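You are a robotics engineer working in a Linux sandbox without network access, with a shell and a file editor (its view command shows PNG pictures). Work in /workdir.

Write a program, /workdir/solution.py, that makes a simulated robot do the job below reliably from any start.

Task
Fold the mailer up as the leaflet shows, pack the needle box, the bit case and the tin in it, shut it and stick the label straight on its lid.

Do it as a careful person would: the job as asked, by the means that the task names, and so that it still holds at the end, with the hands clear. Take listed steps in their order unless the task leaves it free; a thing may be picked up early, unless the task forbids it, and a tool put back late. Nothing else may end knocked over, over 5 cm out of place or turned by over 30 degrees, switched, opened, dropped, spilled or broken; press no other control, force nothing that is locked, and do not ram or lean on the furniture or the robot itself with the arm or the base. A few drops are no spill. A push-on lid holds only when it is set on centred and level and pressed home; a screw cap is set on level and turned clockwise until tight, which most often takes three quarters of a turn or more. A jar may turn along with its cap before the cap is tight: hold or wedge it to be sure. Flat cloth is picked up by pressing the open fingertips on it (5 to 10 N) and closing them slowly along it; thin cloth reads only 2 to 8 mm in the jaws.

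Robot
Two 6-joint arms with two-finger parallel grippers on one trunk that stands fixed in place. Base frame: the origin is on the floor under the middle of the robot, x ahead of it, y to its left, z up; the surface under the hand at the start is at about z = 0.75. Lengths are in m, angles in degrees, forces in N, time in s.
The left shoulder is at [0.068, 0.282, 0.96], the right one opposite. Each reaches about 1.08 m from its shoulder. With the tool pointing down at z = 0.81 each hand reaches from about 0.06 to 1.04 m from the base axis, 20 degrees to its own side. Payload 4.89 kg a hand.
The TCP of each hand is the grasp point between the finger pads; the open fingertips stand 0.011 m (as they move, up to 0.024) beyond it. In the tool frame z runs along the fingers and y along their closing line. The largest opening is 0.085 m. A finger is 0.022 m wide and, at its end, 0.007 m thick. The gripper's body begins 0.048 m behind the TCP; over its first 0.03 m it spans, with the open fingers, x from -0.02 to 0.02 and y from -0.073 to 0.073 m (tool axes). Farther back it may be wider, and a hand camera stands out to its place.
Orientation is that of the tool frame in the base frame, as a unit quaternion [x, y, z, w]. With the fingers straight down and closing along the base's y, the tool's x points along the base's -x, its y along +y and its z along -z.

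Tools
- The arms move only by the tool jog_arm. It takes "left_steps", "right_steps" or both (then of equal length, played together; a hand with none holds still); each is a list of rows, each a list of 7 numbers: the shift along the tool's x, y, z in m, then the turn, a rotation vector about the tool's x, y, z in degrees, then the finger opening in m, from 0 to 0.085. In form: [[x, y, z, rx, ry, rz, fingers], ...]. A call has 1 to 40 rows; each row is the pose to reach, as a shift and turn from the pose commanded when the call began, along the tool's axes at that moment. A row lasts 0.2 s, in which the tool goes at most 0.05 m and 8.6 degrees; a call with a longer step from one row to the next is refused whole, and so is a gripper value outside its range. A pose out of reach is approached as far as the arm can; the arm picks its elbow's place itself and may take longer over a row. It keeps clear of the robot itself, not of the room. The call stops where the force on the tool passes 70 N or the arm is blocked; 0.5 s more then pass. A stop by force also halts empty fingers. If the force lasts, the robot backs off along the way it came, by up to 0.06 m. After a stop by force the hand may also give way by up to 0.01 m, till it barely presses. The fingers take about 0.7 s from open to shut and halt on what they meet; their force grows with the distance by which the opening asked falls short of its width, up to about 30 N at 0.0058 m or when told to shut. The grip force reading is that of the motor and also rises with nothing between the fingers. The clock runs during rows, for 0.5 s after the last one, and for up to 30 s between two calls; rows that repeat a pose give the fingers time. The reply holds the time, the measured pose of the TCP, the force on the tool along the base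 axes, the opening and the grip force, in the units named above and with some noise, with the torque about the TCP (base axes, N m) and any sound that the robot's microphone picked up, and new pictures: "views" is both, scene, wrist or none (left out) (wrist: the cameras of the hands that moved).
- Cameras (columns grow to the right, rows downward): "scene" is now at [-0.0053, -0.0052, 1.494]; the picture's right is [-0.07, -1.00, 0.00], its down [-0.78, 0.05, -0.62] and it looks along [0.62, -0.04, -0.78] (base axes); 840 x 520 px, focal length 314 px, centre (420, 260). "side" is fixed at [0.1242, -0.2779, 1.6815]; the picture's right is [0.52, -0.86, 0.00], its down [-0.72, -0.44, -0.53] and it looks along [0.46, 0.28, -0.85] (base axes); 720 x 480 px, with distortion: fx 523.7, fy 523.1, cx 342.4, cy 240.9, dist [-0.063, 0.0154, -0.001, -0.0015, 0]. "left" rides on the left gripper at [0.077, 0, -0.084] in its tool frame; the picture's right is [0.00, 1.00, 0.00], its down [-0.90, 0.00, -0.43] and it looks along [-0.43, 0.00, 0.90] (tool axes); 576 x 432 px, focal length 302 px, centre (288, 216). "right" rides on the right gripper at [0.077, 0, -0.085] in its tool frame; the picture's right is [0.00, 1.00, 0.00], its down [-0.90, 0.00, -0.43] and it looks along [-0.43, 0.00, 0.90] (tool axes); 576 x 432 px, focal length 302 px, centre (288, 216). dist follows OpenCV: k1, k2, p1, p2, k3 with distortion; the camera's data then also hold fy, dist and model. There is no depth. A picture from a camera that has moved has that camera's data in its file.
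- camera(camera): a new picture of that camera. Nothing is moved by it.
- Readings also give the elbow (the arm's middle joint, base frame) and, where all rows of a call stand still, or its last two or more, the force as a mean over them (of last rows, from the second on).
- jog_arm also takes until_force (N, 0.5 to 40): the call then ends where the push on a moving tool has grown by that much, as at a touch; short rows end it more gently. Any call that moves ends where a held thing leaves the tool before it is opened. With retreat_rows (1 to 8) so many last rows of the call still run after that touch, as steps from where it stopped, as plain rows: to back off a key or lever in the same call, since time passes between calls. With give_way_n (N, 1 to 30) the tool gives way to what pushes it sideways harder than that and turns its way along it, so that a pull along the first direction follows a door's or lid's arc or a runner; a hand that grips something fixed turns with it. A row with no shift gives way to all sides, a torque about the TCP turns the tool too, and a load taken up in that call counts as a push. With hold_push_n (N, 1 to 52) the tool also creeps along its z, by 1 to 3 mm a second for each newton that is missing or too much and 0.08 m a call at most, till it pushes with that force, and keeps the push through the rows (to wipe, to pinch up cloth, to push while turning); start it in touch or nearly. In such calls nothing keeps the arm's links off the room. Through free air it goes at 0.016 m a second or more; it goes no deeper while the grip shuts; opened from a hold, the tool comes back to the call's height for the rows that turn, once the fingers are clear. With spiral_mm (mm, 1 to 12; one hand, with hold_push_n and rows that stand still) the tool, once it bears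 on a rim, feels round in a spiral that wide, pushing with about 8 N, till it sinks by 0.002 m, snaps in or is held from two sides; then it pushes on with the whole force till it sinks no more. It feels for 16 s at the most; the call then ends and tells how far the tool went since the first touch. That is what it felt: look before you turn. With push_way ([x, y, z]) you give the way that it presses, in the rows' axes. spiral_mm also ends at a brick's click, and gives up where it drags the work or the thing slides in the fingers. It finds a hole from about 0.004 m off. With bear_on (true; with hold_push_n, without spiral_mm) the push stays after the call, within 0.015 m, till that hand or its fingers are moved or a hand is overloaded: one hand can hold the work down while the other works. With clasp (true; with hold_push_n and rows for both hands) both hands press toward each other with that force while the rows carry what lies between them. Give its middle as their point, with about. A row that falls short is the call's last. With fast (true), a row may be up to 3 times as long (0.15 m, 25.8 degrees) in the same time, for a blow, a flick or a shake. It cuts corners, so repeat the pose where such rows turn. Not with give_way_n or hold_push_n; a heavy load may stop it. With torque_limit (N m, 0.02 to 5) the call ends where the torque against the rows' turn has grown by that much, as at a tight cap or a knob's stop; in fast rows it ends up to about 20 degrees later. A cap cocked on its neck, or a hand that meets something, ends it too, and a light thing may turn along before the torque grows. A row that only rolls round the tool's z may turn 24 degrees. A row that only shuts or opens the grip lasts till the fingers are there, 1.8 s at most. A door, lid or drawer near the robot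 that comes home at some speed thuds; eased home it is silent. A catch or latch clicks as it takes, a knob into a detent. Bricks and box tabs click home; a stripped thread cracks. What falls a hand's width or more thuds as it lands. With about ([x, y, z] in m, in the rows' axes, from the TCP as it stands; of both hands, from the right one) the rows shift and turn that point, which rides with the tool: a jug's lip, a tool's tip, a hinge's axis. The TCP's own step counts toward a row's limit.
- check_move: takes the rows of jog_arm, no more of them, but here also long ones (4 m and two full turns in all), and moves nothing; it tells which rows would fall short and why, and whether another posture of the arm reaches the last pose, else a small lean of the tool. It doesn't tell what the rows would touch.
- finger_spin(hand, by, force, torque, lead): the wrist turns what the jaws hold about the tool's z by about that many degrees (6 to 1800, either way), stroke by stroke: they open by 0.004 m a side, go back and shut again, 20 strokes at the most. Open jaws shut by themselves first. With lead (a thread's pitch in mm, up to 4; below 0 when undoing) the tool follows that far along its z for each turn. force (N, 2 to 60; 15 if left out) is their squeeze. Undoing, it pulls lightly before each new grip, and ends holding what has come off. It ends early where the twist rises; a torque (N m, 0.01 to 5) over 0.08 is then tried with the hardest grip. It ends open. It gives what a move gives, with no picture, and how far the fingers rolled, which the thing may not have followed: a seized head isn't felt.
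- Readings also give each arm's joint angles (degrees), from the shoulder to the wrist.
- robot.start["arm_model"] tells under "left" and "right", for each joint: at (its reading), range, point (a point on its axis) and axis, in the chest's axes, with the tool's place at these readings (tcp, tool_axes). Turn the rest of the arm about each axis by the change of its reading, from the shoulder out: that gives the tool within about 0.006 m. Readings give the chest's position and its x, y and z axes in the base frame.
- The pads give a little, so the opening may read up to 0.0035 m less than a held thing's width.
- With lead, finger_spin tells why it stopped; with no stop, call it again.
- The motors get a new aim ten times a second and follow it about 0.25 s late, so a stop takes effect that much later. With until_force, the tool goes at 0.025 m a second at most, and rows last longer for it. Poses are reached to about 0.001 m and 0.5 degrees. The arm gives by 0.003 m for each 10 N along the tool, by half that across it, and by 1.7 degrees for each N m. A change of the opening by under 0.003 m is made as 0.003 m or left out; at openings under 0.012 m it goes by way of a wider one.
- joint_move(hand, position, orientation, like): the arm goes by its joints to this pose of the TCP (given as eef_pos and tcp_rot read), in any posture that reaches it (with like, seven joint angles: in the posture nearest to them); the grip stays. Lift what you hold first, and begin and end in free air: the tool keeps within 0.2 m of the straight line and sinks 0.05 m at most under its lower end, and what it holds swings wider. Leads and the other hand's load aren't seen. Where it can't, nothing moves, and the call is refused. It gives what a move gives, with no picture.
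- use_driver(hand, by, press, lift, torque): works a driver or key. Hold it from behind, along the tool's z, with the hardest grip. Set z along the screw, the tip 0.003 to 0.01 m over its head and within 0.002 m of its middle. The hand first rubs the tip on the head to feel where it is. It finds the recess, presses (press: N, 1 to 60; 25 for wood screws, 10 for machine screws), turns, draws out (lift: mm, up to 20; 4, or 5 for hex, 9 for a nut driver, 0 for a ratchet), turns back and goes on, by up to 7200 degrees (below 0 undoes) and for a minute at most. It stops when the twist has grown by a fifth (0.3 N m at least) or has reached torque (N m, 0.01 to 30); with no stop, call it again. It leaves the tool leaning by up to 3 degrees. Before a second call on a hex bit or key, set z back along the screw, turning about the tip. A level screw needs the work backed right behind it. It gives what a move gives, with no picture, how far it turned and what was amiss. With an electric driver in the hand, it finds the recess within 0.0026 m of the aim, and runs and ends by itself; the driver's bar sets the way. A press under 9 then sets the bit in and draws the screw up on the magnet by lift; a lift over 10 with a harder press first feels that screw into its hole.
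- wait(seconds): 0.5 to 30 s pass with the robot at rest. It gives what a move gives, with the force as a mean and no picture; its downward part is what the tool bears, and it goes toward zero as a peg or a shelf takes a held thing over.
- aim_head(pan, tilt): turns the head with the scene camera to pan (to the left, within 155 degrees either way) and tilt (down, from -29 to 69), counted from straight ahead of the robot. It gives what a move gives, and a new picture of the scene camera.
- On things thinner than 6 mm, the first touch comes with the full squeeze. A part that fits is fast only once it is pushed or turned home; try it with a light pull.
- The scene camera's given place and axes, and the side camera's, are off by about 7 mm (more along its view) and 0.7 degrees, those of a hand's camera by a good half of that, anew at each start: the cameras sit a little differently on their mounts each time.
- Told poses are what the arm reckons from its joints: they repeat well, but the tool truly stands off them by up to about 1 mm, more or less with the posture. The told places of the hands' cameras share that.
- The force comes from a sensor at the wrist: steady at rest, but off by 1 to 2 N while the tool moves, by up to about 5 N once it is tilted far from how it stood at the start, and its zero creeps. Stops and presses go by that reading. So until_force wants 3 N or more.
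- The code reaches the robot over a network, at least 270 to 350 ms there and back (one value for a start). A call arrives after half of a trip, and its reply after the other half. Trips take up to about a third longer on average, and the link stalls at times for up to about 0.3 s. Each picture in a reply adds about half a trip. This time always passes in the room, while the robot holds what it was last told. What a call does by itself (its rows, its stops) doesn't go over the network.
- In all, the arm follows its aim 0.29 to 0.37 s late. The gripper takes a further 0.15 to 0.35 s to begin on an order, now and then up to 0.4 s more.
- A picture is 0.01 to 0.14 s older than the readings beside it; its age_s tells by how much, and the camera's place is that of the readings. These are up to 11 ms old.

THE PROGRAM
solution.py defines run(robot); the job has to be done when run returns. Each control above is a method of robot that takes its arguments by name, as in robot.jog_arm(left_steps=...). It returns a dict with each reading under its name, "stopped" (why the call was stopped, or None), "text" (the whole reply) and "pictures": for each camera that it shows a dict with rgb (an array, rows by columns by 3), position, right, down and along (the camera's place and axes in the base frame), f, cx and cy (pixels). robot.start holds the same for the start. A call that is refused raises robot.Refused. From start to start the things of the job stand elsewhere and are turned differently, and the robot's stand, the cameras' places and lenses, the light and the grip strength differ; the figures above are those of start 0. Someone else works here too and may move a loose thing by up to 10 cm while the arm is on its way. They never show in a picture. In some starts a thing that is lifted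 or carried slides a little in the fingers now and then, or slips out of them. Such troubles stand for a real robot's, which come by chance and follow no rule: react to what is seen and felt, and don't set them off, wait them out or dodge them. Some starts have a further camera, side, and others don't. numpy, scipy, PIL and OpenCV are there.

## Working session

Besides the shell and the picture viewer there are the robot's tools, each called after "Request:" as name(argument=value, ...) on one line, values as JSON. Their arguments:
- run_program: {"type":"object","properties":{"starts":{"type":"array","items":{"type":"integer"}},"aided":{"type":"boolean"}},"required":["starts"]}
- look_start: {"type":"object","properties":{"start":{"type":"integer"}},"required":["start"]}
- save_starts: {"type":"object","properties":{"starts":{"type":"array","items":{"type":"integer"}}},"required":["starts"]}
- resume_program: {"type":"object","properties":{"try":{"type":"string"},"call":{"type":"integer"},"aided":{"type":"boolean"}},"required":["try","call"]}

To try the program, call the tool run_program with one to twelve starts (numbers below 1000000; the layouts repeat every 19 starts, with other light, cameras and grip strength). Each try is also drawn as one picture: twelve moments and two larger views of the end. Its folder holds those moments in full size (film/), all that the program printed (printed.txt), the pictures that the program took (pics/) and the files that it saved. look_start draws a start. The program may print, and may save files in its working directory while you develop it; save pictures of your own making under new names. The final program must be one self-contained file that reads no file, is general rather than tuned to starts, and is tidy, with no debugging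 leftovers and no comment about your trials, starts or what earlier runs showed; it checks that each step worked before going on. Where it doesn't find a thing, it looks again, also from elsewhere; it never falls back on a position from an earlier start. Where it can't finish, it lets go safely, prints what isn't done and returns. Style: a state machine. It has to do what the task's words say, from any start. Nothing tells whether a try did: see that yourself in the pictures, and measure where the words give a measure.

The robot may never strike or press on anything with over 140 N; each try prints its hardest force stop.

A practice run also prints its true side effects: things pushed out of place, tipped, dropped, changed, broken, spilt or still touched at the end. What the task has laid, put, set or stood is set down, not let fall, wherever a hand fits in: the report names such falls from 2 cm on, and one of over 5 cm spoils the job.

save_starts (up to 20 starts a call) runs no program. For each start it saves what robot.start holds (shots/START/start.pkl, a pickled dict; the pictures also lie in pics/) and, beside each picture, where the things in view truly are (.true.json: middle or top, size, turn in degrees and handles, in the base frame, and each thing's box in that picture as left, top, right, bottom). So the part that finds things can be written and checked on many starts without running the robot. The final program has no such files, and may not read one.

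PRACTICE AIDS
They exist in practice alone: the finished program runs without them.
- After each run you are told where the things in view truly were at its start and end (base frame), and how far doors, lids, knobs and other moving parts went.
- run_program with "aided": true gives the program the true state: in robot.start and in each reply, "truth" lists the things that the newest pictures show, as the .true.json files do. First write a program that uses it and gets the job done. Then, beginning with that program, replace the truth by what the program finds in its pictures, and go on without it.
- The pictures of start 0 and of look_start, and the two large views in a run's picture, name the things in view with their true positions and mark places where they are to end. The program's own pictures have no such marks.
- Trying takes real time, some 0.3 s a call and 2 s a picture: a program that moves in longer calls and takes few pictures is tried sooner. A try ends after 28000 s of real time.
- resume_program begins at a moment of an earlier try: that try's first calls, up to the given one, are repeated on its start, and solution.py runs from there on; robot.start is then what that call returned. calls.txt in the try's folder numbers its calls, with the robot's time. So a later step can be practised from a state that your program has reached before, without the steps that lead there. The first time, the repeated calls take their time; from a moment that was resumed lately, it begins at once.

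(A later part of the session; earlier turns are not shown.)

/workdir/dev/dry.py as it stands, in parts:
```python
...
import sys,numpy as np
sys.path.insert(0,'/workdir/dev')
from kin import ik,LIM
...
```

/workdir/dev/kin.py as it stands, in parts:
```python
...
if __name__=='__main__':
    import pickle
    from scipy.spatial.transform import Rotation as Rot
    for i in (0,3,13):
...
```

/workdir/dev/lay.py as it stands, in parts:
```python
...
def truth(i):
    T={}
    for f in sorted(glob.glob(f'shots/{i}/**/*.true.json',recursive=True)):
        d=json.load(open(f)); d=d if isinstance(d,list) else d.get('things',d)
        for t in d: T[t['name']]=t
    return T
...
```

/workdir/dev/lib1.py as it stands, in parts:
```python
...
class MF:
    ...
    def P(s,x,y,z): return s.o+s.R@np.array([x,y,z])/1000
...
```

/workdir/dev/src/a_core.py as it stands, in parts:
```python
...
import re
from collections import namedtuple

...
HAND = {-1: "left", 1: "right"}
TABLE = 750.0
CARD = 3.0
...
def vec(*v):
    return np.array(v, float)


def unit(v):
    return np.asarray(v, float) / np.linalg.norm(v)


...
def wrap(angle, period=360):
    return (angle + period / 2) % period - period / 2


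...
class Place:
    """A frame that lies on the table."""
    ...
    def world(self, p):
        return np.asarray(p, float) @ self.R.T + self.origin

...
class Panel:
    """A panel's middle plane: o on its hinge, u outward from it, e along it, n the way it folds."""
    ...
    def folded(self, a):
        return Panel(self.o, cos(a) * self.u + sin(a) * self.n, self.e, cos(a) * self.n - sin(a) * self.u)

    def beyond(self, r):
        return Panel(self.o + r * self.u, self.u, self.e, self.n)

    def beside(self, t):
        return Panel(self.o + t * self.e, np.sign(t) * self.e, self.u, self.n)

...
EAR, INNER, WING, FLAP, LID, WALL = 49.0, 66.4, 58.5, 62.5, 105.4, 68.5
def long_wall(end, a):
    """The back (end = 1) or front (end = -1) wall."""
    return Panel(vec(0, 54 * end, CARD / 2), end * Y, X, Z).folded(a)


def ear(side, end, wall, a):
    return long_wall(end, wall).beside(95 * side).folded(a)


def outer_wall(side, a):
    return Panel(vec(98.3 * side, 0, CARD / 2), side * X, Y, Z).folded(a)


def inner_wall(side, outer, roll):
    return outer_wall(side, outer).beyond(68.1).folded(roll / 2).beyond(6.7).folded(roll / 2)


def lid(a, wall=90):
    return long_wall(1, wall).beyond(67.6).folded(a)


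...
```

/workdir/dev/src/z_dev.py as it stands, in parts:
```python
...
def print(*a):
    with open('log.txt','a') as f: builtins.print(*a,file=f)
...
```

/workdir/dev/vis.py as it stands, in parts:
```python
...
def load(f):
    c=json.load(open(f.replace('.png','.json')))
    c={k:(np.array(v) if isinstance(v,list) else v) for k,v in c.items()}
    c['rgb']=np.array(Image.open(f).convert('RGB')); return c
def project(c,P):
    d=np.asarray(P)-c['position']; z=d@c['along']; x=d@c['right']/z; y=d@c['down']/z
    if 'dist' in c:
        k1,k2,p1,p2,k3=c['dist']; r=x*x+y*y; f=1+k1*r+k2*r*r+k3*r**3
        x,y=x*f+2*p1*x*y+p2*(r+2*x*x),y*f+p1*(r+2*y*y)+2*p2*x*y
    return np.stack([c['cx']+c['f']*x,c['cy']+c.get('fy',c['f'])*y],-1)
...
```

View /tmp/m.png

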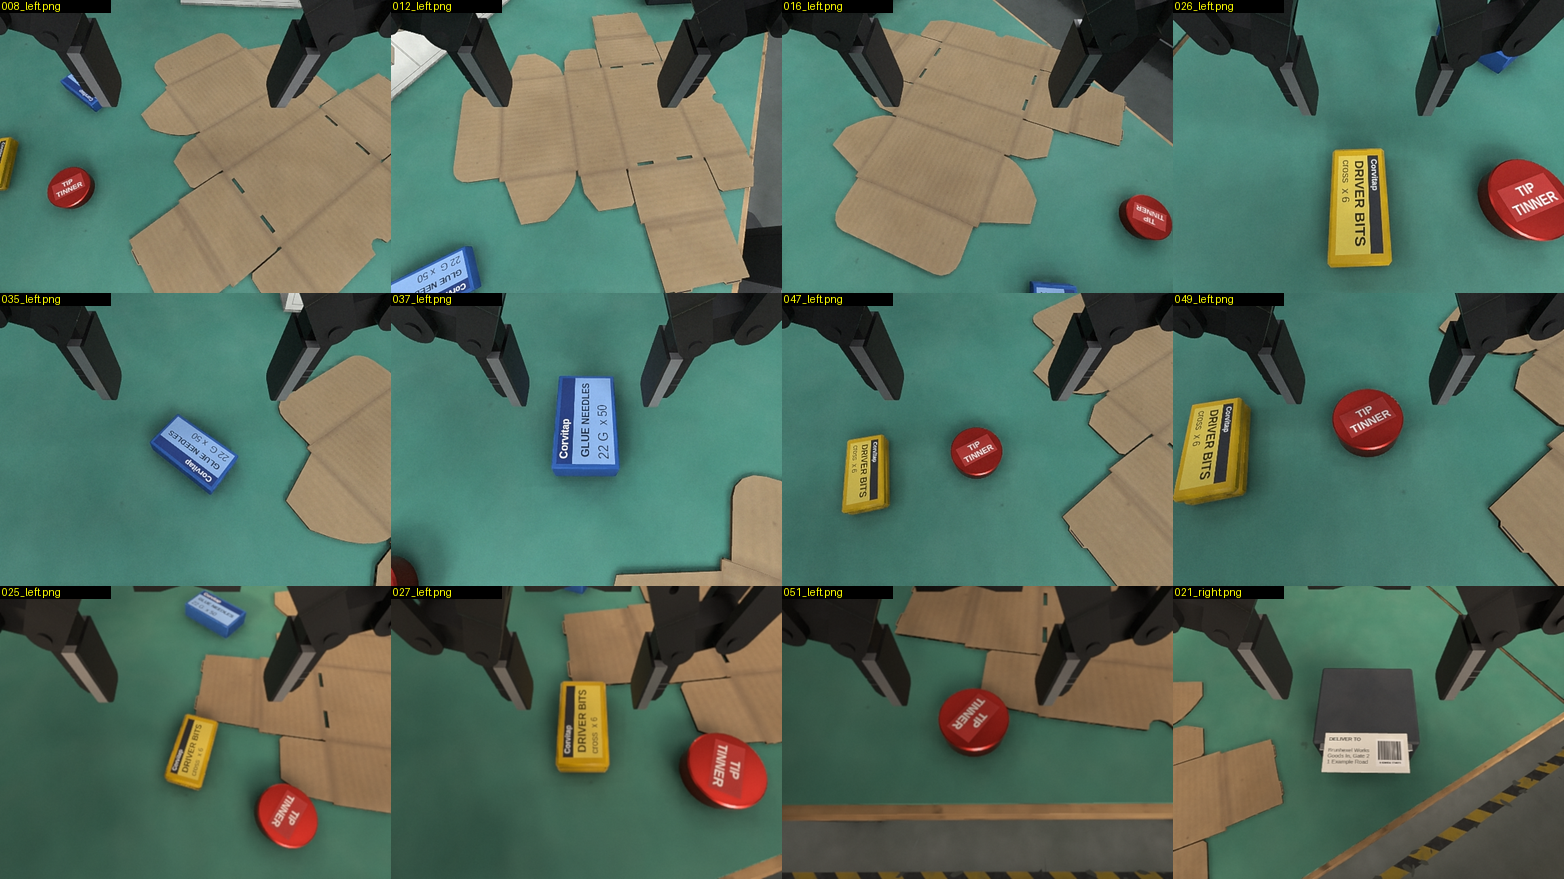

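```bash
cd /workdir && cat > dev/src/b_eyes.py <<'E'

# ---------------------------------------------------------------- seeing

def strip(length, half):
    return [(0, -half), (length, -half), (length, half), (0, half)]


def panels_of(angles):
    """The mailer's panels with their outlines, for these crease angles; creases left out are flat."""
    a = defaultdict(float, angles)
    cover = lid(a["lid"], a["wall", 1])
    parts = [(Panel(vec(-98.3, 0, CARD / 2), X, Y, Z), strip(196.6, 54)),
             (long_wall(-1, a["wall", -1]), strip(WALL, 95)), (long_wall(1, a["wall", 1]), strip(67.6, 95)),
             (cover, strip(LID, 87.5)),
             (cover.beyond(LID).folded(a["flap"]),
              [(0, -82.5), (42, -82.5), (57, -77), (FLAP, -62), (FLAP, 62), (57, 77), (42, 82.5), (0, 82.5)])]
    for side in HAND:
        outer, roll = a["outer", side], a["roll", side]
        parts += [(ear(side, end, a["wall", end], a["ear", side, end]), [(0, 3), (EAR, 3), (EAR, 51), (25, 65), (0, 66)])
                  for end in (-1, 1)]
        parts += [(outer_wall(side, outer), strip(68.1, 56)),
                  (outer_wall(side, outer).beyond(68.1).folded(roll / 2), strip(6.7, 51.5)),
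                  (inner_wall(side, outer, roll), strip(INNER, 48.7)),
                  (cover.beside(87.5 * side).folded(a["wing", side]),
                   [(0, 3), (7.5, 3), (20.5, 6.4), (30.5, 13.4), (40.5, 22.4), (WING, 46.4), (WING, 77.4), (0, 99.4)])]
    return parts


class Shape:
    """The mailer in one state of folding: its faces, and points along their edges."""

    def __init__(self, angles):
        self.faces, edges = [], []
        for panel, outline in panels_of(angles):
            corners = np.array([panel.at(r, t) for r, t in outline])
            skin = CARD / 2 * panel.n
            self.faces += [corners + skin, corners - skin]
            for a, b in zip(corners, np.roll(corners, -1, 0)):
                n = int(np.linalg.norm(b - a) / 7)
                edges += [(a + (b - a) * (i + 1) / (n + 1), unit(b - a), skin) for i in range(n)]
        self.points, self.tangents, self.skins = np.array(edges).transpose(1, 0, 2)


def sample(image, uv):
    uv = np.clip(uv, -9, 9999).astype(np.float32)
    return cv2.remap(image.astype(np.float32), uv[..., 0], uv[..., 1], cv2.INTER_LINEAR)


def disc(radius):
    return cv2.getStructuringElement(cv2.MORPH_ELLIPSE, (2 * int(radius) + 1,) * 2)


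def filled(size, polygons):
    mask = np.zeros(size, np.uint8)
    for polygon in polygons:
        cv2.fillPoly(mask, [np.round(8 * np.clip(polygon, -3000, 3000)).astype(np.int32)], 1, shift=3)
    return mask


class Chart:
    """A square grid on a level plane; its columns run along x and its rows along y."""

    def __init__(self, centre, half, cell, z=TABLE):
        n = int(half / cell)
        self.cell, self.z, self.corner, self.size = cell, z, np.array(centre[:2]) - n * cell, (2 * n + 1,) * 2
        self.points = self.point(np.indices(self.size)[::-1].transpose(1, 2, 0))

    def point(self, uv):
        xy = self.corner + self.cell * np.asarray(uv, float)
        return np.concatenate([xy, np.full((*xy.shape[:-1], 1), self.z)], -1)

    def index(self, points):
        return (points[..., :2] - self.corner) / self.cell


class View:
    """One picture. Its colours are taken against the table's green: warm and cool are 0 there."""

    def __init__(self, name, picture, mounts):
        self.name, self.mounts = name, mounts
        self.position = 1000 * np.array(picture["position"])
        self.axes = np.column_stack([picture[k] for k in ("right", "down", "along")])
        self.f, self.centre = picture["f"], vec(picture["cx"], picture["cy"]) - 0.5
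        rgb = cv2.GaussianBlur(np.asarray(picture["rgb"], np.float32), (0, 0), 0.7) + 4
        warm, cool = np.log(rgb[..., 0] / rgb[..., 1]), np.log(rgb[..., 2] / rgb[..., 1])
        green = (warm < -0.25) & (cool < 0.05) & (cool > -0.45) & (rgb[..., 1] > 40)
        base = np.median(rgb[green], 0) if green.mean() > 0.01 else vec(80, 132, 113)
        self.warm, self.cool = warm - np.log(base[0] / base[1]), cool - np.log(base[2] / base[1])
        self.light = rgb[..., 2] / base[2]
        self.table = (abs(self.warm) < 0.22) & (abs(self.cool) < 0.14)
        self.card = (abs(self.warm - 0.78) < 0.26) & (abs(self.cool + 0.36) < 0.32)

    def camera(self, mount=None):
        mount = self.mounts[self.name] if mount is None else mount
        return self.position + self.axes @ mount[:3], self.axes @ Rotation.from_rotvec(np.radians(mount[3:])).as_matrix()

    def project(self, points, mount=None):
        position, axes = self.camera(mount)
        d = (points - position) @ axes
        return self.centre + self.f * d[..., :2] / np.maximum(d[..., 2:], 5)

    def onto(self, chart, image):
        return sample(image, self.project(chart.points))

    def shadow(self, points, z=TABLE):
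        """Where the points seem to lie on a level plane."""
        position = self.camera()[0]
        return position + (points - position) * (z - position[2]) / (points[..., 2:] - position[2])

    def silhouette(self, shape, place):
        return filled(self.warm.shape, [self.project(place.world(face)) for face in shape.faces])

    def edges(self, shape, place, reach):
        """Match the shape's outline with steps from card to table within reach (mm).

        Returns the matched points, their outward normals and where they were found, all but the
        first in the picture, and the share of the outline in plain view that was matched.
        """
        mask, uv = self.silhouette(shape, place), self.project(place.world(shape.points))
        along = self.project(place.world(shape.points + shape.tangents)) - uv
        scale = np.linalg.norm(along, axis=1, keepdims=True) + 1e-9
        normal = along[:, ::-1] * vec(1, -1) / scale
        facing = np.round(sample(mask, (uv - 4 * normal)[None]) - sample(mask, (uv + 4 * normal)[None]))[0]
        normal *= facing[:, None]
        outward = np.sign(((self.project(place.world(shape.points + shape.skins)) - uv) * normal).sum(1, keepdims=True))
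        points = shape.points + outward * shape.skins
        uv = self.project(place.world(points))
        span = max(2.0, reach * self.f / np.linalg.norm(self.position - place.origin))
        offsets = np.arange(-span - 3, span + 3.5, 0.5)
        line = uv[:, None] + offsets[:, None] * normal[:, None]
        warm, card, table = sample(self.warm, line) - 0.33, sample(self.card, line) > 0.5, sample(self.table, line) > 0.5
        step = (warm[:, 6:-7] > 0) & (warm[:, 7:-6] <= 0) & card[:, :-13] & table[:, 13:]
        rows, best = np.arange(len(uv)), np.argmin(abs(offsets[6:-7]) + 999 * ~step, 1)
        found = step[rows, best] & (facing != 0)
        before, after = warm[rows, best + 6], warm[rows, best + 7]
        where = uv + (offsets[best + 6] + 0.5 * before / np.maximum(before - after, 1e-6))[:, None] * normal
        plain = (facing != 0) & (table[:, 0] | table[:, -1]) & (card | table)[:, 0] & (card | table)[:, -1]
        return points[found], normal[found], where[found], found.sum() / max(1, (found | plain).sum())


def search_mailer(view, shape, place, span, yaws):
    """The best place for the shape within span of a first guess, among these yaws."""
    wide, near = Chart(place.origin, 440 + span, 5), Chart(place.origin, 440, 5)
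    image, best = view.onto(wide, view.card) - view.onto(wide, view.table), (-np.inf, place)
    for yaw in yaws:
        turned = Place(*place.origin[:2], yaw)
        mask = filled(near.size, [near.index(view.shadow(turned.world(face))) for face in shape.faces])
        scores = cv2.matchTemplate(image, 2 * mask.astype(np.float32) - cv2.dilate(mask, disc(5)), cv2.TM_CCORR)
        _, score, _, at = cv2.minMaxLoc(scores)
        if score > best[0]:
            best = score, Place(*wide.point(np.add(at, near.size[0] // 2))[:2], yaw)
    return best[1]


def fit_mailer(views, shape, place, reaches=(16, 8, 4), calibrate=False):
    """Fit the mailer's place, and if asked the cameras' mounts, to its outline in the views.

    Returns the place and the share of the outline that bears it out.
    """
    mounts = views[0].mounts
    names = sorted({view.name for view in views}) if calibrate else []
    spread = np.ravel([[8, 8, 8, 0.7, 0.7, 0.7] if name == "scene" else [4, 4, 4, 0.4, 0.4, 0.4] for name in names])
    for reach in reaches:
        matches = [view.edges(shape, place, reach) for view in views]
        counts = [len(match[0]) for match in matches]
        if sum(counts) < 20:
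            return place, 0.0

        def misses(x):
            trial, tried = Place(*x[:3]), dict(zip(names, x[4:].reshape(-1, 6)))
            out = [vec(x[3] / 0.1, *(x[:2] - place.origin[:2]) / 50), x[4:] / spread]
            for view, (points, normal, where, _) in zip(views, matches):
                miss = ((view.project(trial.world(points), tried.get(view.name)) - where) * normal).sum(1) + x[3]
                doubt = np.hypot(0.5, 0.06 * points[:, 2] * view.f / np.linalg.norm(view.position - place.origin))
                out.append(miss / doubt)
            return np.concatenate(out)

        start = np.concatenate([place.origin[:2], [place.yaw, 0], *[mounts[name] for name in names]])
        x = optimize.least_squares(misses, start, loss="cauchy", f_scale=reach / 3, x_scale="jac", max_nfev=20).x
        place = Place(*x[:3])
        mounts.update(zip(names, x[4:].reshape(-1, 6)))
    return place, float(np.average([match[3] for match in matches], weights=counts))


def likeness(views, place, after, before):
    """Where two shapes differ in the views, the share of the pixels that speak for the first."""
    votes = np.zeros(2)
    for view in views:
        masks = view.silhouette(after, place), view.silhouette(before, place)
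        for i in (0, 1):
            only = cv2.erode(masks[i] & ~masks[1 - i], disc(2)) > 0
            votes[i] += (view.card & only).sum()
            votes[1 - i] += (view.table & only).sum()
    return (votes[0] + 10) / (votes.sum() + 20)
E
sed -i 's/^from collections import namedtuple/from collections import defaultdict, namedtuple/' dev/src/a_core.py
cat > dev/off.py <<'E'
import sys,glob,json,time; sys.path.insert(0,'/workdir/dev')
from PIL import Image
exec(''.join(open(f).read() for f in sorted(glob.glob('/workdir/dev/src/[a-b]*_*.py'))))
np.set_printoptions(precision=2,suppress=True,linewidth=200)
def pic(f):
    c=json.load(open(f.replace('.png','.json'))); c['rgb']=np.array(Image.open(f).convert('RGB')); return c
def newm(): return {k:np.zeros(6) for k in('scene','left','right')}
def V(f,m): return View(f.split('_')[-1][:-4],pic(f),m)
def draw(view,f,shape,place,reach=4,k=2):
    im=cv2.resize(pic(f)['rgb'],None,fx=k,fy=k,interpolation=cv2.INTER_CUBIC)
    for face in shape.faces[::2]: cv2.polylines(im,[np.round((view.project(place.world(face))+.5)*k*8-4).clip(-3e4,3e4).astype(np.int32)],True,(255,255,0),1,cv2.LINE_AA,3)
    for u in view.edges(shape,place,reach)[2]: cv2.circle(im,tuple(np.round((u+.5)*k-.5).astype(int).tolist()),2,(255,0,0),-1)
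    return im
E
cat > dev/t1.py <<'E'
from off import *
flat=Shape({}); res=[]
for st,tr in((3,(620.8,133.9,-99.29)),(4,(555.7,-55.1,-92.19)),(5,(611.8,30.9,-98.84)),(9,(548.4,4.0,-56.25)),(13,(490.2,-159.1,-126.35))):
    fs=sorted(glob.glob(f'/workdir/runs/027_start{st}/pics/*.png')); fs=[f for f in fs if 'side' not in f and '/000_' not in f]
    m=newm(); t0=time.time(); v0=V(fs[0],m); P=search_mailer(v0,flat,Place(600,0,0),300,np.arange(-180,180,3)); t1=time.time()
    use=[fs[0]]+[f for f in fs[4:13] if 'scene' not in f]; vs=[V(f,m) for f in use]
    P1,q=fit_mailer(vs[:1],flat,P)
    P2,q2=fit_mailer(vs,flat,P1,(20,10,5,3),True)
    print(st,'coarse',P.origin[:2]-tr[:2],P.yaw-tr[2],'scene',P1.origin[:2]-tr[:2],round(P1.yaw-tr[2],2),round(q,2),'all',P2.origin[:2]-tr[:2],round(P2.yaw-tr[2],2),round(q2,2),f'{t1-t0:.1f}s {time.time()-t1:.1f}s')
    print('   ',*[(k,v) for k,v in m.items()])
    o=[]
    for v in vs:
        p,n,w,s=v.edges(flat,P2,4); r=((w-v.project(P2.world(p)))*n).sum(1); Q,_=fit_mailer([v],flat,P2,(4,))
        o.append(f'{v.name[0]} n{len(p)} m{r.mean():.2f} s{r.std():.2f} {(Q.origin-P2.origin)[:2].round(1)}')
        if v.name!='scene':
            g=(v.project(P2.world(p+[1,0,0]))-v.project(P2.world(p))); h=(v.project(P2.world(p+[0,1,0]))-v.project(P2.world(p))); G=np.column_stack([(g*n).sum(1),(h*n).sum(1)]); L=np.linalg.norm(G,axis=1)
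            res.append(np.column_stack([p,G/L[:,None],r/L]))
    print('   ',' | '.join(o))
res=np.vstack(res); np.save('/tmp/res.npy',res)
im=np.full((900,1040,3),255,np.uint8)
for x,y,z,a,b,r in res: cv2.circle(im,(int(520+2*(x+a*r*8)),int(610-2*(y+b*r*8))),1,(255,0,0) if z>1.5 else (0,0,255),-1)
for f in flat.faces[::2]: cv2.polylines(im,[np.round(f[:,:2]*[2,-2]+[520,610]).astype(np.int32)],True,(0,0,0))
Image.fromarray(im).save('/tmp/m.png')
E
cd dev && python3 t1.py
```

```text
3 coarse [-25.8  -8.9] 0.29000000000000625 scene [-22.69  -6.37] -0.11 0.88 all [-0.41 -0.07] 0.04 0.95 0.4s 0.5s
    ('scene', array([ -7.01,   1.73, -15.72,   1.  ,   0.22,  -0.1 ])) ('left', array([-3.39, -2.75, -7.55,  0.1 , -0.2 ,  0.  ])) ('right', array([ 0.74,  2.04,  5.28,  0.46,  0.04, -0.02]))
    s n193 m0.39 s0.34 [ 0. -0.] | l n141 m0.39 s0.78 [-0.1 -0.3] | r n134 m0.53 s0.94 [-0.1  0.3] | l n152 m0.52 s0.82 [ 0.  -0.2] | r n159 m0.63 s0.79 [0.1 0.3] | l n158 m0.70 s0.73 [-0.2 -0.3] | r n172 m0.55 s0.66 [0.2 0.2]
4 coarse [-0.7 10.1] -0.8100000000000023 scene [0.84 9.21] -0.0 0.99 all [-0.46  0.52] -0.3 0.95 0.4s 0.5s
    ('scene', array([-2.4 ,  3.79, -4.56,  0.13,  0.6 ,  0.12])) ('left', array([ 3.68, -1.29,  1.31, -0.04, -0.44, -0.22])) ('right', array([-1.34,  0.33,  0.18,  0.26,  0.11,  0.31]))
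    s n208 m0.73 s0.36 [-0. -0.] | l n145 m0.92 s0.93 [-0.   0.5] | r n146 m0.87 s0.91 [ 0.  -0.4] | l n167 m0.96 s0.79 [0.1 0.1] | r n168 m0.97 s0.78 [-0.  -0.6] | l n179 m0.96 s0.73 [-0.2  0.5] | r n181 m0.91 s0.73 [-0.2 -0.3]
5 coarse [-16.8  -0.9] -0.1599999999999966 scene [-15.03  -3.46] -0.23 0.98 all [ 0.32 -0.17] 0.23 0.95 0.4s 0.5s
    ('scene', array([-9.56,  4.96,  4.7 ,  0.97,  0.45, -0.57])) ('left', array([-2.92,  3.09,  1.66,  0.22, -0.18,  0.03])) ('right', array([-3.1 ,  1.43, -1.05, -0.4 ,  0.17, -0.43]))
    s n194 m0.47 s0.28 [-0. -0.] | l n137 m0.62 s0.80 [0.  0.5] | r n150 m0.77 s0.91 [-0.1  0. ] | l n163 m0.77 s0.70 [-0.2 -0.1] | r n177 m0.63 s0.79 [0.2 0.2] | l n168 m0.70 s0.74 [ 0.1 -0.2] | r n173 m0.49 s0.65 [ 0.1 -0.1]
9 coarse [-13.4  -4. ] -0.75 scene [-11.92  -2.59] 0.48 0.98 all [0.2 0.2] -0.15 0.96 0.4s 0.4s
    ('scene', array([ 3.65,  7.2 ,  4.78,  1.09, -0.28,  0.67])) ('left', array([-0.07, -2.43,  2.71, -0.42, -0.4 ,  0.05])) ('right', array([ 0.99, -0.9 , -5.61, -0.33, -0.32,  0.03]))
    s n193 m0.28 s0.29 [-0.  0.] | l n130 m0.38 s0.75 [-0.1 -0.1] | r n103 m0.26 s0.72 [-0.  -0.1] | l n177 m0.53 s0.78 [ 0.2 -0. ] | r n175 m0.53 s0.82 [-0.2  0.1] | l n159 m0.42 s0.79 [ 0.1 -0.2] | r n153 m0.50 s0.88 [0.  0.3]
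13 coarse [ 4.8 -5.9] 0.3499999999999943 scene [ 2.6  -4.99] 0.38 0.98 all [-0.15 -0.36] -0.24 0.97 0.4s 0.4s
    ('scene', array([-9.69,  5.6 ,  3.82,  0.33,  0.43,  0.39])) ('left', array([-2.08,  0.15, 11.38,  0.2 , -0.45,  0.29])) ('right', array([-2.39,  3.64,  2.85, -0.03, -0.55,  0.04]))
    s n183 m0.13 s0.30 [-0. -0.] | l n97 m0.10 s0.72 [ 0. -0.] | r n125 m0.19 s0.76 [0.  0.2] | l n162 m0.35 s0.91 [-0.3 -0.2] | r n163 m0.21 s0.68 [ 0.1 -0. ] | l n153 m0.27 s0.99 [ 0.1 -0.4] | r n150 m0.23 s0.81 [0.5 0.6]
```

View /tmp/m.png

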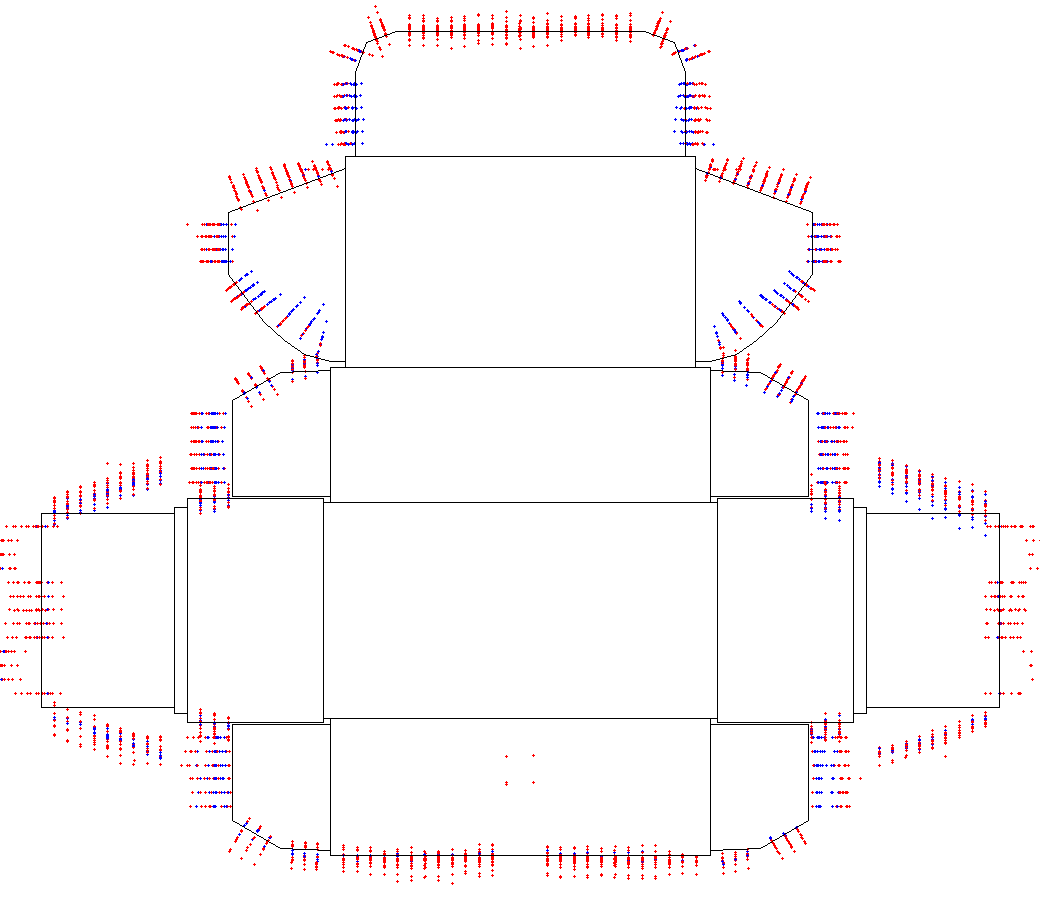

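```bash
cd /workdir && python3 - <<'E'
s=open('dev/src/b_eyes.py').read()
s=s.replace('''def strip(length, half):
    return [(0, -half), (length, -half), (length, half), (0, half)]
''','''def mirrored(*half):
    return [(r, -t) for r, t in half] + list(half[::-1])


def strip(length, half):
    return mirrored((0, half), (length, half))
''')
s=s.replace('''             (cover.beyond(LID).folded(a["flap"]),
              [(0, -82.5), (42, -82.5), (57, -77), (FLAP, -62), (FLAP, 62), (57, 77), (42, 82.5), (0, 82.5)])]''','''             (cover.beyond(LID).folded(a["flap"]), mirrored((0, 82.5), (43, 82.5), (57.5, 77.5), (FLAP, 63)))]''')
s=s.replace("[(0, 3), (EAR, 3), (EAR, 51), (25, 65), (0, 66)]","[(0, 3), (50, 3), (50, 51), (25, 65), (0, 66)]")
s=s.replace("(inner_wall(side, outer, roll), strip(INNER, 48.7)),","(inner_wall(side, outer, roll),\n                   mirrored((0, 51.6), (INNER, 48.3), (INNER, 38), (69, 38), (69, 19), (INNER, 19))),")
s=s.replace("[(0, 3), (7.5, 3), (20.5, 6.4), (30.5, 13.4), (40.5, 22.4), (WING, 46.4), (WING, 77.4), (0, 99.4)]","[(0, 3), (20, 8.7), (39.5, 23), (WING, 46.4), (WING, 78.2), (0, 99.8)]")
s=s.replace('''Rotation.from_rotvec(np.radians(mount[3:])).as_matrix()''','''Rotation.from_rotvec(np.radians(mount[3:6])).as_matrix()''')
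i=s.index('def fit_mailer'); j=s.index('def likeness')
s=s[:i]+'''def fit_mailer(views, shape, place, reaches=(16, 8, 4), calibrate=False):
    """Fit the mailer's place, and if asked the cameras' mounts, to its outline in the views.

    Returns the place and the share of the outline that bears it out.
    """
    mounts = views[0].mounts
    names = sorted({view.name for view in views}) if calibrate else []
    spread = np.ravel([(2 if name == "scene" else 1) * vec(4, 4, 5, 0.4, 0.4, 0.4, 0.5) for name in names])
    for reach in reaches:
        matches = [view.edges(shape, place, reach) for view in views]
        counts = [len(match[0]) for match in matches]
        if sum(counts) < 20:
            return place, 0.0

        def misses(x):
            trial, tried = Place(*x[:3]), {**mounts, **dict(zip(names, x[3:].reshape(-1, 7)))}
            out = [(x[:3] - start[:3]) / 50, x[3:] / spread]
            for view, (points, normal, where, _) in zip(views, matches):
                mount = tried[view.name]
                miss = ((view.project(trial.world(points), mount) - where) * normal).sum(1) + mount[6]
                out.append(miss / np.hypot(0.5, 0.06 * points[:, 2] * view.scale(place)))
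            return np.concatenate(out)

        start = np.concatenate([place.origin[:2], [place.yaw], *[mounts[name] for name in names]])
        x = optimize.least_squares(misses, start, loss="cauchy", f_scale=reach / 3, x_scale="jac", max_nfev=20).x
        place = Place(*x[:3])
        mounts.update(zip(names, x[3:].reshape(-1, 7)))
    return place, float(np.average([match[3] for match in matches], weights=counts))


'''+s[j:]
s=s.replace('''    def onto(self, chart, image):''','''    def scale(self, place):
        """Pixels to the mm there."""
        return self.f / np.linalg.norm(self.position - place.origin)

    def onto(self, chart, image):''')
s=s.replace("span = max(2.0, reach * self.f / np.linalg.norm(self.position - place.origin))","span = max(2.0, reach * self.scale(place))")
s=s.replace('''    """One picture. Its colours are taken against the table's green: warm and cool are 0 there."""
''','''    """One picture. Its colours are taken against the table's green: warm and cool are 0 there.

    mounts holds each camera's error: its shift, its turn, and the pixels by which it swells the card.
    """
''')
s+='''

Item = namedtuple("Item", "name length width height colour")
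NEEDLES = Item("needle box", 78, 44, 18, lambda view: (view.cool > 0.3) & (view.warm < 0.45))
BITS = Item("bit case", 72, 36, 17, lambda view: (view.cool < -0.6) & (abs(view.warm - 0.75) < 0.35))
TIN = Item("tin", 51, 51, 17, lambda view: (view.warm > 1.1) & (view.cool > -0.35))
Sight = namedtuple("Sight", "place length width")


def blobs(chart, mask):
    """The least rectangle round each patch of a mask; the place's x runs along its length."""
    for contour in cv2.findContours(mask.astype(np.uint8), cv2.RETR_EXTERNAL, cv2.CHAIN_APPROX_NONE)[0]:
        centre, (a, b), yaw = cv2.minAreaRect(contour)
        place = Place(*chart.point(centre)[:2], wrap(yaw + 90 * (b > a), 180), chart.z)
        yield Sight(place, (max(a, b) + 1) * chart.cell, (min(a, b) + 1) * chart.cell)


def find_item(view, item, centre, span, floor=TABLE):
    """The patch of the item's colour and size within span of centre, or None."""
    chart = Chart(centre, span + 50, 2 if view.name == "scene" else 0.8, floor + item.height / 2)
    mask = (view.onto(chart, item.colour(view)) > 0.5).astype(np.uint8)
    mask = cv2.morphologyEx(mask, cv2.MORPH_CLOSE, disc(7 / chart.cell))
    mask = cv2.morphologyEx(ndimage.binary_fill_holes(mask).astype(np.uint8), cv2.MORPH_OPEN, disc(4 / chart.cell))

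    def misfit(sight):
        return np.hypot(sight.length - item.length - 4, sight.width - item.width - 4)

    sight = min(blobs(chart, mask), key=misfit, default=None)
    return sight if sight and misfit(sight) < 28 else None


def find_label(view, centre, span, z):
    """The white rectangle of the label's size within span of centre, or None."""
    chart = Chart(centre, span + 60, 2 if view.name == "scene" else 0.6, z)
    white = (view.light > 1.3) & (abs(view.warm - 0.48) < 0.16) & (abs(view.cool - 0.12) < 0.16)
    mask = cv2.morphologyEx((view.onto(chart, white) > 0.5).astype(np.uint8), cv2.MORPH_CLOSE, disc(5 / chart.cell))
    mask = cv2.morphologyEx(ndimage.binary_fill_holes(mask).astype(np.uint8), cv2.MORPH_OPEN, disc(6 / chart.cell))

    def misfit(sight):
        return np.hypot(sight.length - 90, sight.width - 44)

    sight = min(blobs(chart, mask), key=misfit, default=None)
    return sight and misfit(sight) < 14 and Place(*sight.place.origin[:2], wrap(sight.place.yaw + 90, 180) - 90, z) or None
'''
open('dev/src/b_eyes.py','w').write(s)
s=open('dev/off.py').read().replace('np.zeros(6)','np.zeros(7)'); open('dev/off.py','w').write(s)
s=open('dev/t1.py').read().replace("res=np.vstack(res)","import pickle\nres=np.vstack(res)").replace("    o=[]\n","    o=[]; import pickle; pickle.dump(m,open(f'/tmp/mount{st}.pkl','wb'))\n"); open('dev/t1.py','w').write(s)
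E
cat > dev/t2.py <<'E'
from off import *
import pickle
from lay import truth
def tr(f):
    d=json.load(open(f.replace('.png','.true.json'))); d=d if isinstance(d,list) else d.get('things',d); return {t['name']:t for t in d}
def show(n,s,t,per=180):
    if not s: return f'{n[:3]} NONE'
    p=s.place if hasattr(s,'place') else s
    return f"{n[:3]} {(p.origin[:2]-np.array(t['centre'][:2])*1000).round(1)} {wrap(p.yaw-t['yaw'],180)*(n!='tin'):.1f}"+(f' {s.length:.0f}x{s.width:.0f}' if hasattr(s,'place') else '')
for st in(3,4,5,9,13):
    m=pickle.load(open(f'/tmp/mount{st}.pkl','rb')); T=truth(st); d=f'/workdir/runs/027_start{st}/pics/'
    v=V(d+'002_scene.png',m)
    print(st,'scene',*[show(i.name,find_item(v,i,vec(650,250),500),T[i.name]) for i in(NEEDLES,BITS,TIN)],show('label',find_label(v,vec(650,-300),400,826),T['label']),sep=' | ')
    f=sorted(glob.glob(d+'*_right.png'))[5]; print('   ',show('label',find_label(V(f,m),np.array(T['label']['centre'])*1000,100,826),T['label']))
    order=sorted((NEEDLES,BITS,TIN),key=lambda i:-T[i.name]['centre'][1])
    print('   ',*[show(order[k//2].name,find_item(V(f,m),order[k//2],np.array(T[order[k//2].name]['centre'])*1000,110),T[order[k//2].name]) for k,f in enumerate(sorted(glob.glob(d+'*_left.png'))[5:11])],sep=' | ')
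for st in range(19):
    v=V(f'/workdir/shots/{st}/pics/000_scene.png',newm()); T=truth(st)
    print(st,*[show(i.name,find_item(v,i,vec(650,250),500),T[i.name]) for i in(NEEDLES,BITS,TIN)],show('label',find_label(v,vec(650,-300),400,826),T['label']),sep=' | ')
E
cd dev && python3 t1.py | grep -v scene.,  | cut -c1-200; python3 t2.py
```

```text
3 coarse [-25.8  -8.9] 0.29000000000000625 scene [-20.96  -9.41] 0.18 0.78 all [-0.47 -0.07] 0.07 0.99 0.4s 0.4s
    s n192 m0.32 s0.29 [-0. -0.] | l n143 m0.06 s0.43 [-0.2 -0.6] | r n140 m0.34 s0.49 [-0.2  0.4] | l n163 m0.16 s0.31 [ 0.1 -0.1] | r n168 m0.44 s0.35 [0.2 0.2] | l n164 m0.20 s0.32 [ 0.1 -0.2] | r 
4 coarse [-0.7 10.1] -0.8100000000000023 scene [0.59 9.17] -0.04 0.99 all [-0.62  0.38] -0.29 0.99 0.4s 0.4s
    s n212 m0.21 s0.13 [-0. -0.] | l n150 m0.74 s0.30 [-0.1  0.1] | r n156 m0.48 s0.28 [ 0.  -0.1] | l n176 m0.83 s0.40 [0.2 0.1] | r n181 m0.62 s0.42 [ 0.  -0.3] | l n189 m0.83 s0.55 [-0.2  0.5] | r 
5 coarse [-16.8  -5.9] -0.1599999999999966 scene [-15.03  -3.53] -0.2 0.98 all [ 0.19 -0.3 ] 0.26 0.99 0.4s 0.4s
    s n196 m0.20 s0.20 [-0. -0.] | l n140 m0.44 s0.26 [ 0. -0.] | r n155 m0.36 s0.35 [-0.1  0.1] | l n179 m0.62 s0.31 [-0.1  0. ] | r n183 m0.27 s0.39 [0.3 0.2] | l n177 m0.42 s0.40 [ 0.  -0.2] | r n1
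9 coarse [-13.4   1. ] -0.75 scene [-11.98  -2.78] 0.49 0.98 all [-0.02  0.26] -0.18 0.98 0.4s 0.4s
    s n193 m0.16 s0.20 [0. 0.] | l n134 m0.09 s0.33 [-0.2 -0.2] | r n103 m-0.24 s0.26 [-0.2  0.4] | l n179 m0.21 s0.31 [ 0.1 -0.1] | r n181 m-0.00 s0.27 [-0.1  0. ] | l n163 m0.18 s0.42 [ 0.2 -0.3] | 
13 coarse [-0.2 -5.9] 0.3499999999999943 scene [ 2.48 -4.78] 0.4 0.98 all [-0.47 -0.44] -0.19 0.99 0.4s 0.4s
    s n185 m0.31 s0.18 [-0. -0.] | l n96 m-0.45 s0.28 [-0.1 -0.5] | r n127 m-0.20 s0.33 [-0.   0.2] | l n164 m-0.18 s0.36 [-0.2 -0. ] | r n167 m-0.17 s0.37 [-0.1  0. ] | l n158 m-0.19 s0.41 [ 0.2 -0.2Traceback (most recent call last):
  File "/workdir/dev/t2.py", line 13, in <module>
    print(st,'scene',*[show(i.name,find_item(v,i,vec(650,250),500),T[i.name]) for i in(NEEDLES,BITS,TIN)],show('label',find_label(v,vec(650,-300),400,826),T['label']),sep=' | ')
                                                                   ~^^^^^^^^
KeyError: 'needle box'
```

```bash
cd /workdir && PYTHONPATH=dev python3 dev/t2.py
```

```text
Traceback (most recent call last):
  File "/workdir/dev/t2.py", line 1, in <module>
    from off import *
  File "/workdir/dev/off.py", line 3, in <module>
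    exec(''.join(open(f).read() for f in sorted(glob.glob('/workdir/dev/src/[a-b]*_*.py'))))
    ~~~~^^^^^^^^^^^^^^^^^^^^^^^^^^^^^^^^^^^^^^^^^^^^^^^^^^^^^^^^^^^^^^^^^^^^^^^^^^^^^^^^^^^^
  File "<string>", line 10, in <module>
ModuleNotFoundError: No module named 'cv2'
```

```bash
cd /workdir && python3 dev/t2.py
```

```text
3 | scene | nee [-1.5 -1.5] 0.0 84x66 | bit [-5.8 -2.6] 5.4 69x41 | tin [-1.6  0.2] -0.0 57x47 | lab [-0.8 -0.4] -1.1
    lab [-1.   0.3] -0.2
    | nee [ 1.8 -1.8] 0.0 84x51 | nee [ 1.2 -2.8] 0.0 88x48 | tin [ 2.4 -0.8] -0.0 55x52 | tin [ 3.8 -1. ] -0.0 55x54 | bit [ 0.6 -2. ] 1.0 75x42 | bit [-0.2 -2.7] 0.4 80x39
4 | scene | nee [ 0.8 -0.2] 0.6 85x61 | bit [-1.7 -0.9] 1.1 80x41 | tin [1.7 0.3] -0.0 59x49 | lab [-3.2 -0. ] 0.2
    lab [-2.  0.] -0.3
    | tin [1.8 0.9] -0.0 54x53 | tin [4.  0.4] 0.0 55x55 | nee [ 1.8 -0.4] -0.2 84x51 | nee [ 1.3 -2. ] 0.1 89x49 | bit [1.6 1.1] 0.2 77x40 | bit [1.7 1.6] -0.1 81x39
5 | scene | nee [-1.3  0. ] -0.6 98x58 | bit [-1.3 -3.3] -1.1 83x41 | tin [2. 0.] 0.0 56x50 | lab [ 0.6 -0.4] 0.0
    lab [ 0.2 -0. ] 0.1
    | bit [ 0.6 -0.4] 0.3 78x39 | bit [ 1.2 -1.1] 0.1 79x39 | nee [0.7 0.2] -0.2 84x51 | nee [0.8 1.3] -0.2 89x49 | tin [ 1.6 -0.8] 0.0 54x52 | tin [ 3.4 -1. ] -0.0 55x54
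9 | scene | nee [2.2 1.1] 0.4 98x55 | bit [-1.1 -0.4] -0.5 73x42 | tin [3. 2.] 0.0 56x52 | lab [-2.6  0.7] -0.7
    lab [-1.2  0.9] -0.0
    | bit [1.4 0. ] -0.5 77x39 | bit [-51.4  -3.1] 1.3 76x39 | nee [2.9 1.8] -0.9 84x51 | nee [2.1 2.9] -0.7 90x49 | tin [3.4 0.2] -0.0 53x53 | tin [ 4.9 -0.1] -0.0 55x55
13 | scene | nee [ 0.8 -0.1] -0.4 91x50 | bit [-4. -3.] -6.0 72x40 | tin [2. 0.] -0.0 56x48 | lab [-2.1  0.7] 0.6
    lab [-1.6  1. ] 0.1
    | bit [ 1.7 -0.6] -0.8 76x39 | bit [ 2.1 -0.2] -0.3 78x39 | tin [ 3. -1.] 0.0 53x53 | tin [ 4.6 -1. ] 0.0 55x54 | nee [ 2.  -1.2] 0.1 85x48 | nee [ 2.8 -0.5] -0.2 88x48
0 | nee [-15.3   7.8] 0.9 85x61 | bit [-14.    3.9] -2.9 78x37 | tin [-10.8   7.6] -0.0 57x50 | lab [-12.2  11.7] 0.3
1 | nee [733.  16.] 6.0 82x44 | bit [-8.8  4.4] 5.4 80x39 | tin [-1.  8.] -0.0 54x52 | lab [3.6 5.2] -1.6
2 | nee [ 4.8 -7.5] -0.7 97x54 | bit [ 7. -5.] -1.0 80x40 | tin [13.3 -1. ] -0.0 55x51 | lab [-12.4   1. ] -1.6
3 | nee [-20.7 -21.8] 1.5 80x64 | bit [-30.6 -14.9] 3.9 68x36 | tin [-28.4 -17.8] -0.0 51x43 | lab [-24.    7.4] -0.2
4 | nee [2.9 7.8] 0.6 85x62 | bit [2.  8.2] 0.7 83x41 | tin [5.6 9.8] -0.0 63x49 | lab [1.3 8.8] 0.4
5 | nee [-14.8  -2.5] -0.2 98x58 | bit [-11.8  -4.4] -2.4 82x41 | tin [-10.4  -1.1] 0.0 57x51 | lab [-16.    0.4] -1.3
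6 | nee [ 5.8 13.9] -0.6 95x53 | bit [2.9 9.5] -5.3 76x41 | tin [ 8. 14.] 0.0 54x52 | lab [-4.  20.2] -1.5
7 | nee [ -1.2 -11.2] 1.9 84x58 | bit [-1.  -9.6] 1.8 76x43 | tin [ 3. -8.] 0.0 56x52 | lab [ 0.3 -7.4] -1.2
8 | nee [-23.  -24.3] -4.2 79x26 | bit [ -5.6 -17.3] 4.7 74x40 | tin [ -0.2 -18.6] -0.0 56x49 | lab [ -6.9 -17.2] -1.1
9 | nee [-17.8  -3.2] 0.4 93x54 | bit [-20.3  -5.8] -2.9 75x42 | tin [-13.8  -2.4] 0.0 58x49 | lab [-8.4  0.2] -0.6
10 | nee [ -1.4 -13.4] -1.6 89x52 | bit [ -6.8 -15.2] 1.3 79x40 | tin [ -4.4 -16.2] 0.0 58x49 | lab [-13.5  -2.2] -0.6
11 | nee [764. 355.] 41.0 82x44 | bit [-6.  6.] -2.4 77x38 | tin [-5.  9.] 0.0 56x52 | lab [-10.7   9.4] -0.1
12 | nee [-2.   0.9] -0.7 84x61 | bit [-3.7 -5.2] -2.5 79x43 | tin [ 0.3 -1.5] -0.0 61x50 | lab [-8. -6.] 1.0
13 | nee [-0.6 -6.8] 0.4 89x49 | bit [-7.1 -9.4] -0.3 74x39 | tin [-1.8 -6.4] 0.0 57x49 | lab [ 2.3 -2.5] 1.1
14 | nee [4.4 7.4] -0.3 94x64 | bit [0.1 5.4] 1.4 75x50 | tin [3.8 7.4] 0.0 62x49 | lab [-1.9  6.4] -0.1
15 | nee [18.8 -1.8] 0.1 94x58 | bit [16.7 -4.2] 2.6 76x46 | tin [22.5 -3.8] 0.0 56x50 | lab [10.1 -9.6] 0.3
16 | nee [-0.7 -1.4] 0.2 81x59 | bit [-6.2 -1. ] 1.5 69x41 | tin [-2.8 -1.4] -0.0 57x47 | lab [4.5 4.4] 4.7
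17 | nee [-26.2 -15. ] -0.3 91x53 | bit [-23.3 -16.7] -0.2 76x39 | tin [-17.5 -10.5] 0.0 57x50 | lab [-17.4  -3. ] 0.7
18 | nee [16. 12.] 3.0 92x54 | bit [ 8.9 12. ] 9.8 78x41 | tin [20.5 12.7] 0.0 55x49 | lab [10.7 13.3] 0.1
```

```bash
cd /workdir
cat > dev/t3.py <<'E'
from off import *
d='/workdir/runs/026_start15/pics/'; m=newm()
A={('wall',1):90,('wall',-1):90}
for s in(-1,1): A.update({('ear',s,1):90,('ear',s,-1):90,('outer',s):90,('roll',s):180})
fs=sorted(glob.glob(d+'*_right.png')); print([f[-13:-10] for f in fs])
def trio(f):
    n=int(f[-13:-10]); return [d+f'{n-2}_scene.png',d+f'{n-1}_left.png',f]
W={**A,('wing',1):95,('wing',-1):95}; C={**W,'flap':88,'lid':91}; ims=[]
for f,a in((fs[2],W),(fs[3],C)):
    t=trio(f); vs=[V(x,m) for x in t]; sh=Shape(a); P=search_mailer(vs[0],sh,Place(600,0,-90),140,np.arange(-120,-59,3)); Q,q=fit_mailer(vs,sh,P); print(P.origin,P.yaw,Q.origin,Q.yaw,q,likeness(vs,Q,sh,Shape(A)))
    ims.append(draw(vs[0],t[0],sh,Q,6,3)[330:330+432,1000:1576]); ims.append(draw(vs[2],t[2],sh,Q,6,1)[::-1,::-1])
f=fs[4]; v=V(f,m); L=find_label(v,vec(805,-351),100,826); print(L and (L.origin,L.yaw)); ims.append(pic(f)['rgb'][::-1,::-1]); ims.append(pic(fs[5])['rgb'][::-1,::-1])
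Image.fromarray(np.vstack([np.hstack(ims[:3]),np.hstack(ims[3:])])).save('/tmp/m.png')
E
python3 dev/t3.py
```

```text
['419', '451', '494', '498', '502', '507', '511', '515', '519', '523', '527', '532', '537', '541', '545', '549', '553', '561', '567', '573', '579']
[460. -30. 750.] -105 [449.4  -20.97 750.  ] -101.16395663679447 0.2742363982452602 0.9141716566866267Traceback (most recent call last):
  File "/workdir/dev/t3.py", line 10, in <module>
    t=trio(f); vs=[V(x,m) for x in t]; sh=Shape(a); P=search_mailer(vs[0],sh,Place(600,0,-90),140,np.arange(-120,-59,3)); Q,q=fit_mailer(vs,sh,P); print(P.origin,P.yaw,Q.origin,Q.yaw,q,likeness(vs,Q,sh,Shape(A)))
                   ~^^^^^
  File "/workdir/dev/off.py", line 8, in V
    def V(f,m): return View(f.split('_')[-1][:-4],pic(f),m)
                                                  ~~~^^^
  File "/workdir/dev/off.py", line 6, in pic
    c=json.load(open(f.replace('.png','.json'))); c['rgb']=np.array(Image.open(f).convert('RGB')); return c
                ~~~~^^^^^^^^^^^^^^^^^^^^^^^^^^^
FileNotFoundError: [Errno 2] No such file or directory: '/workdir/runs/026_start15/pics/496_scene.json'
```

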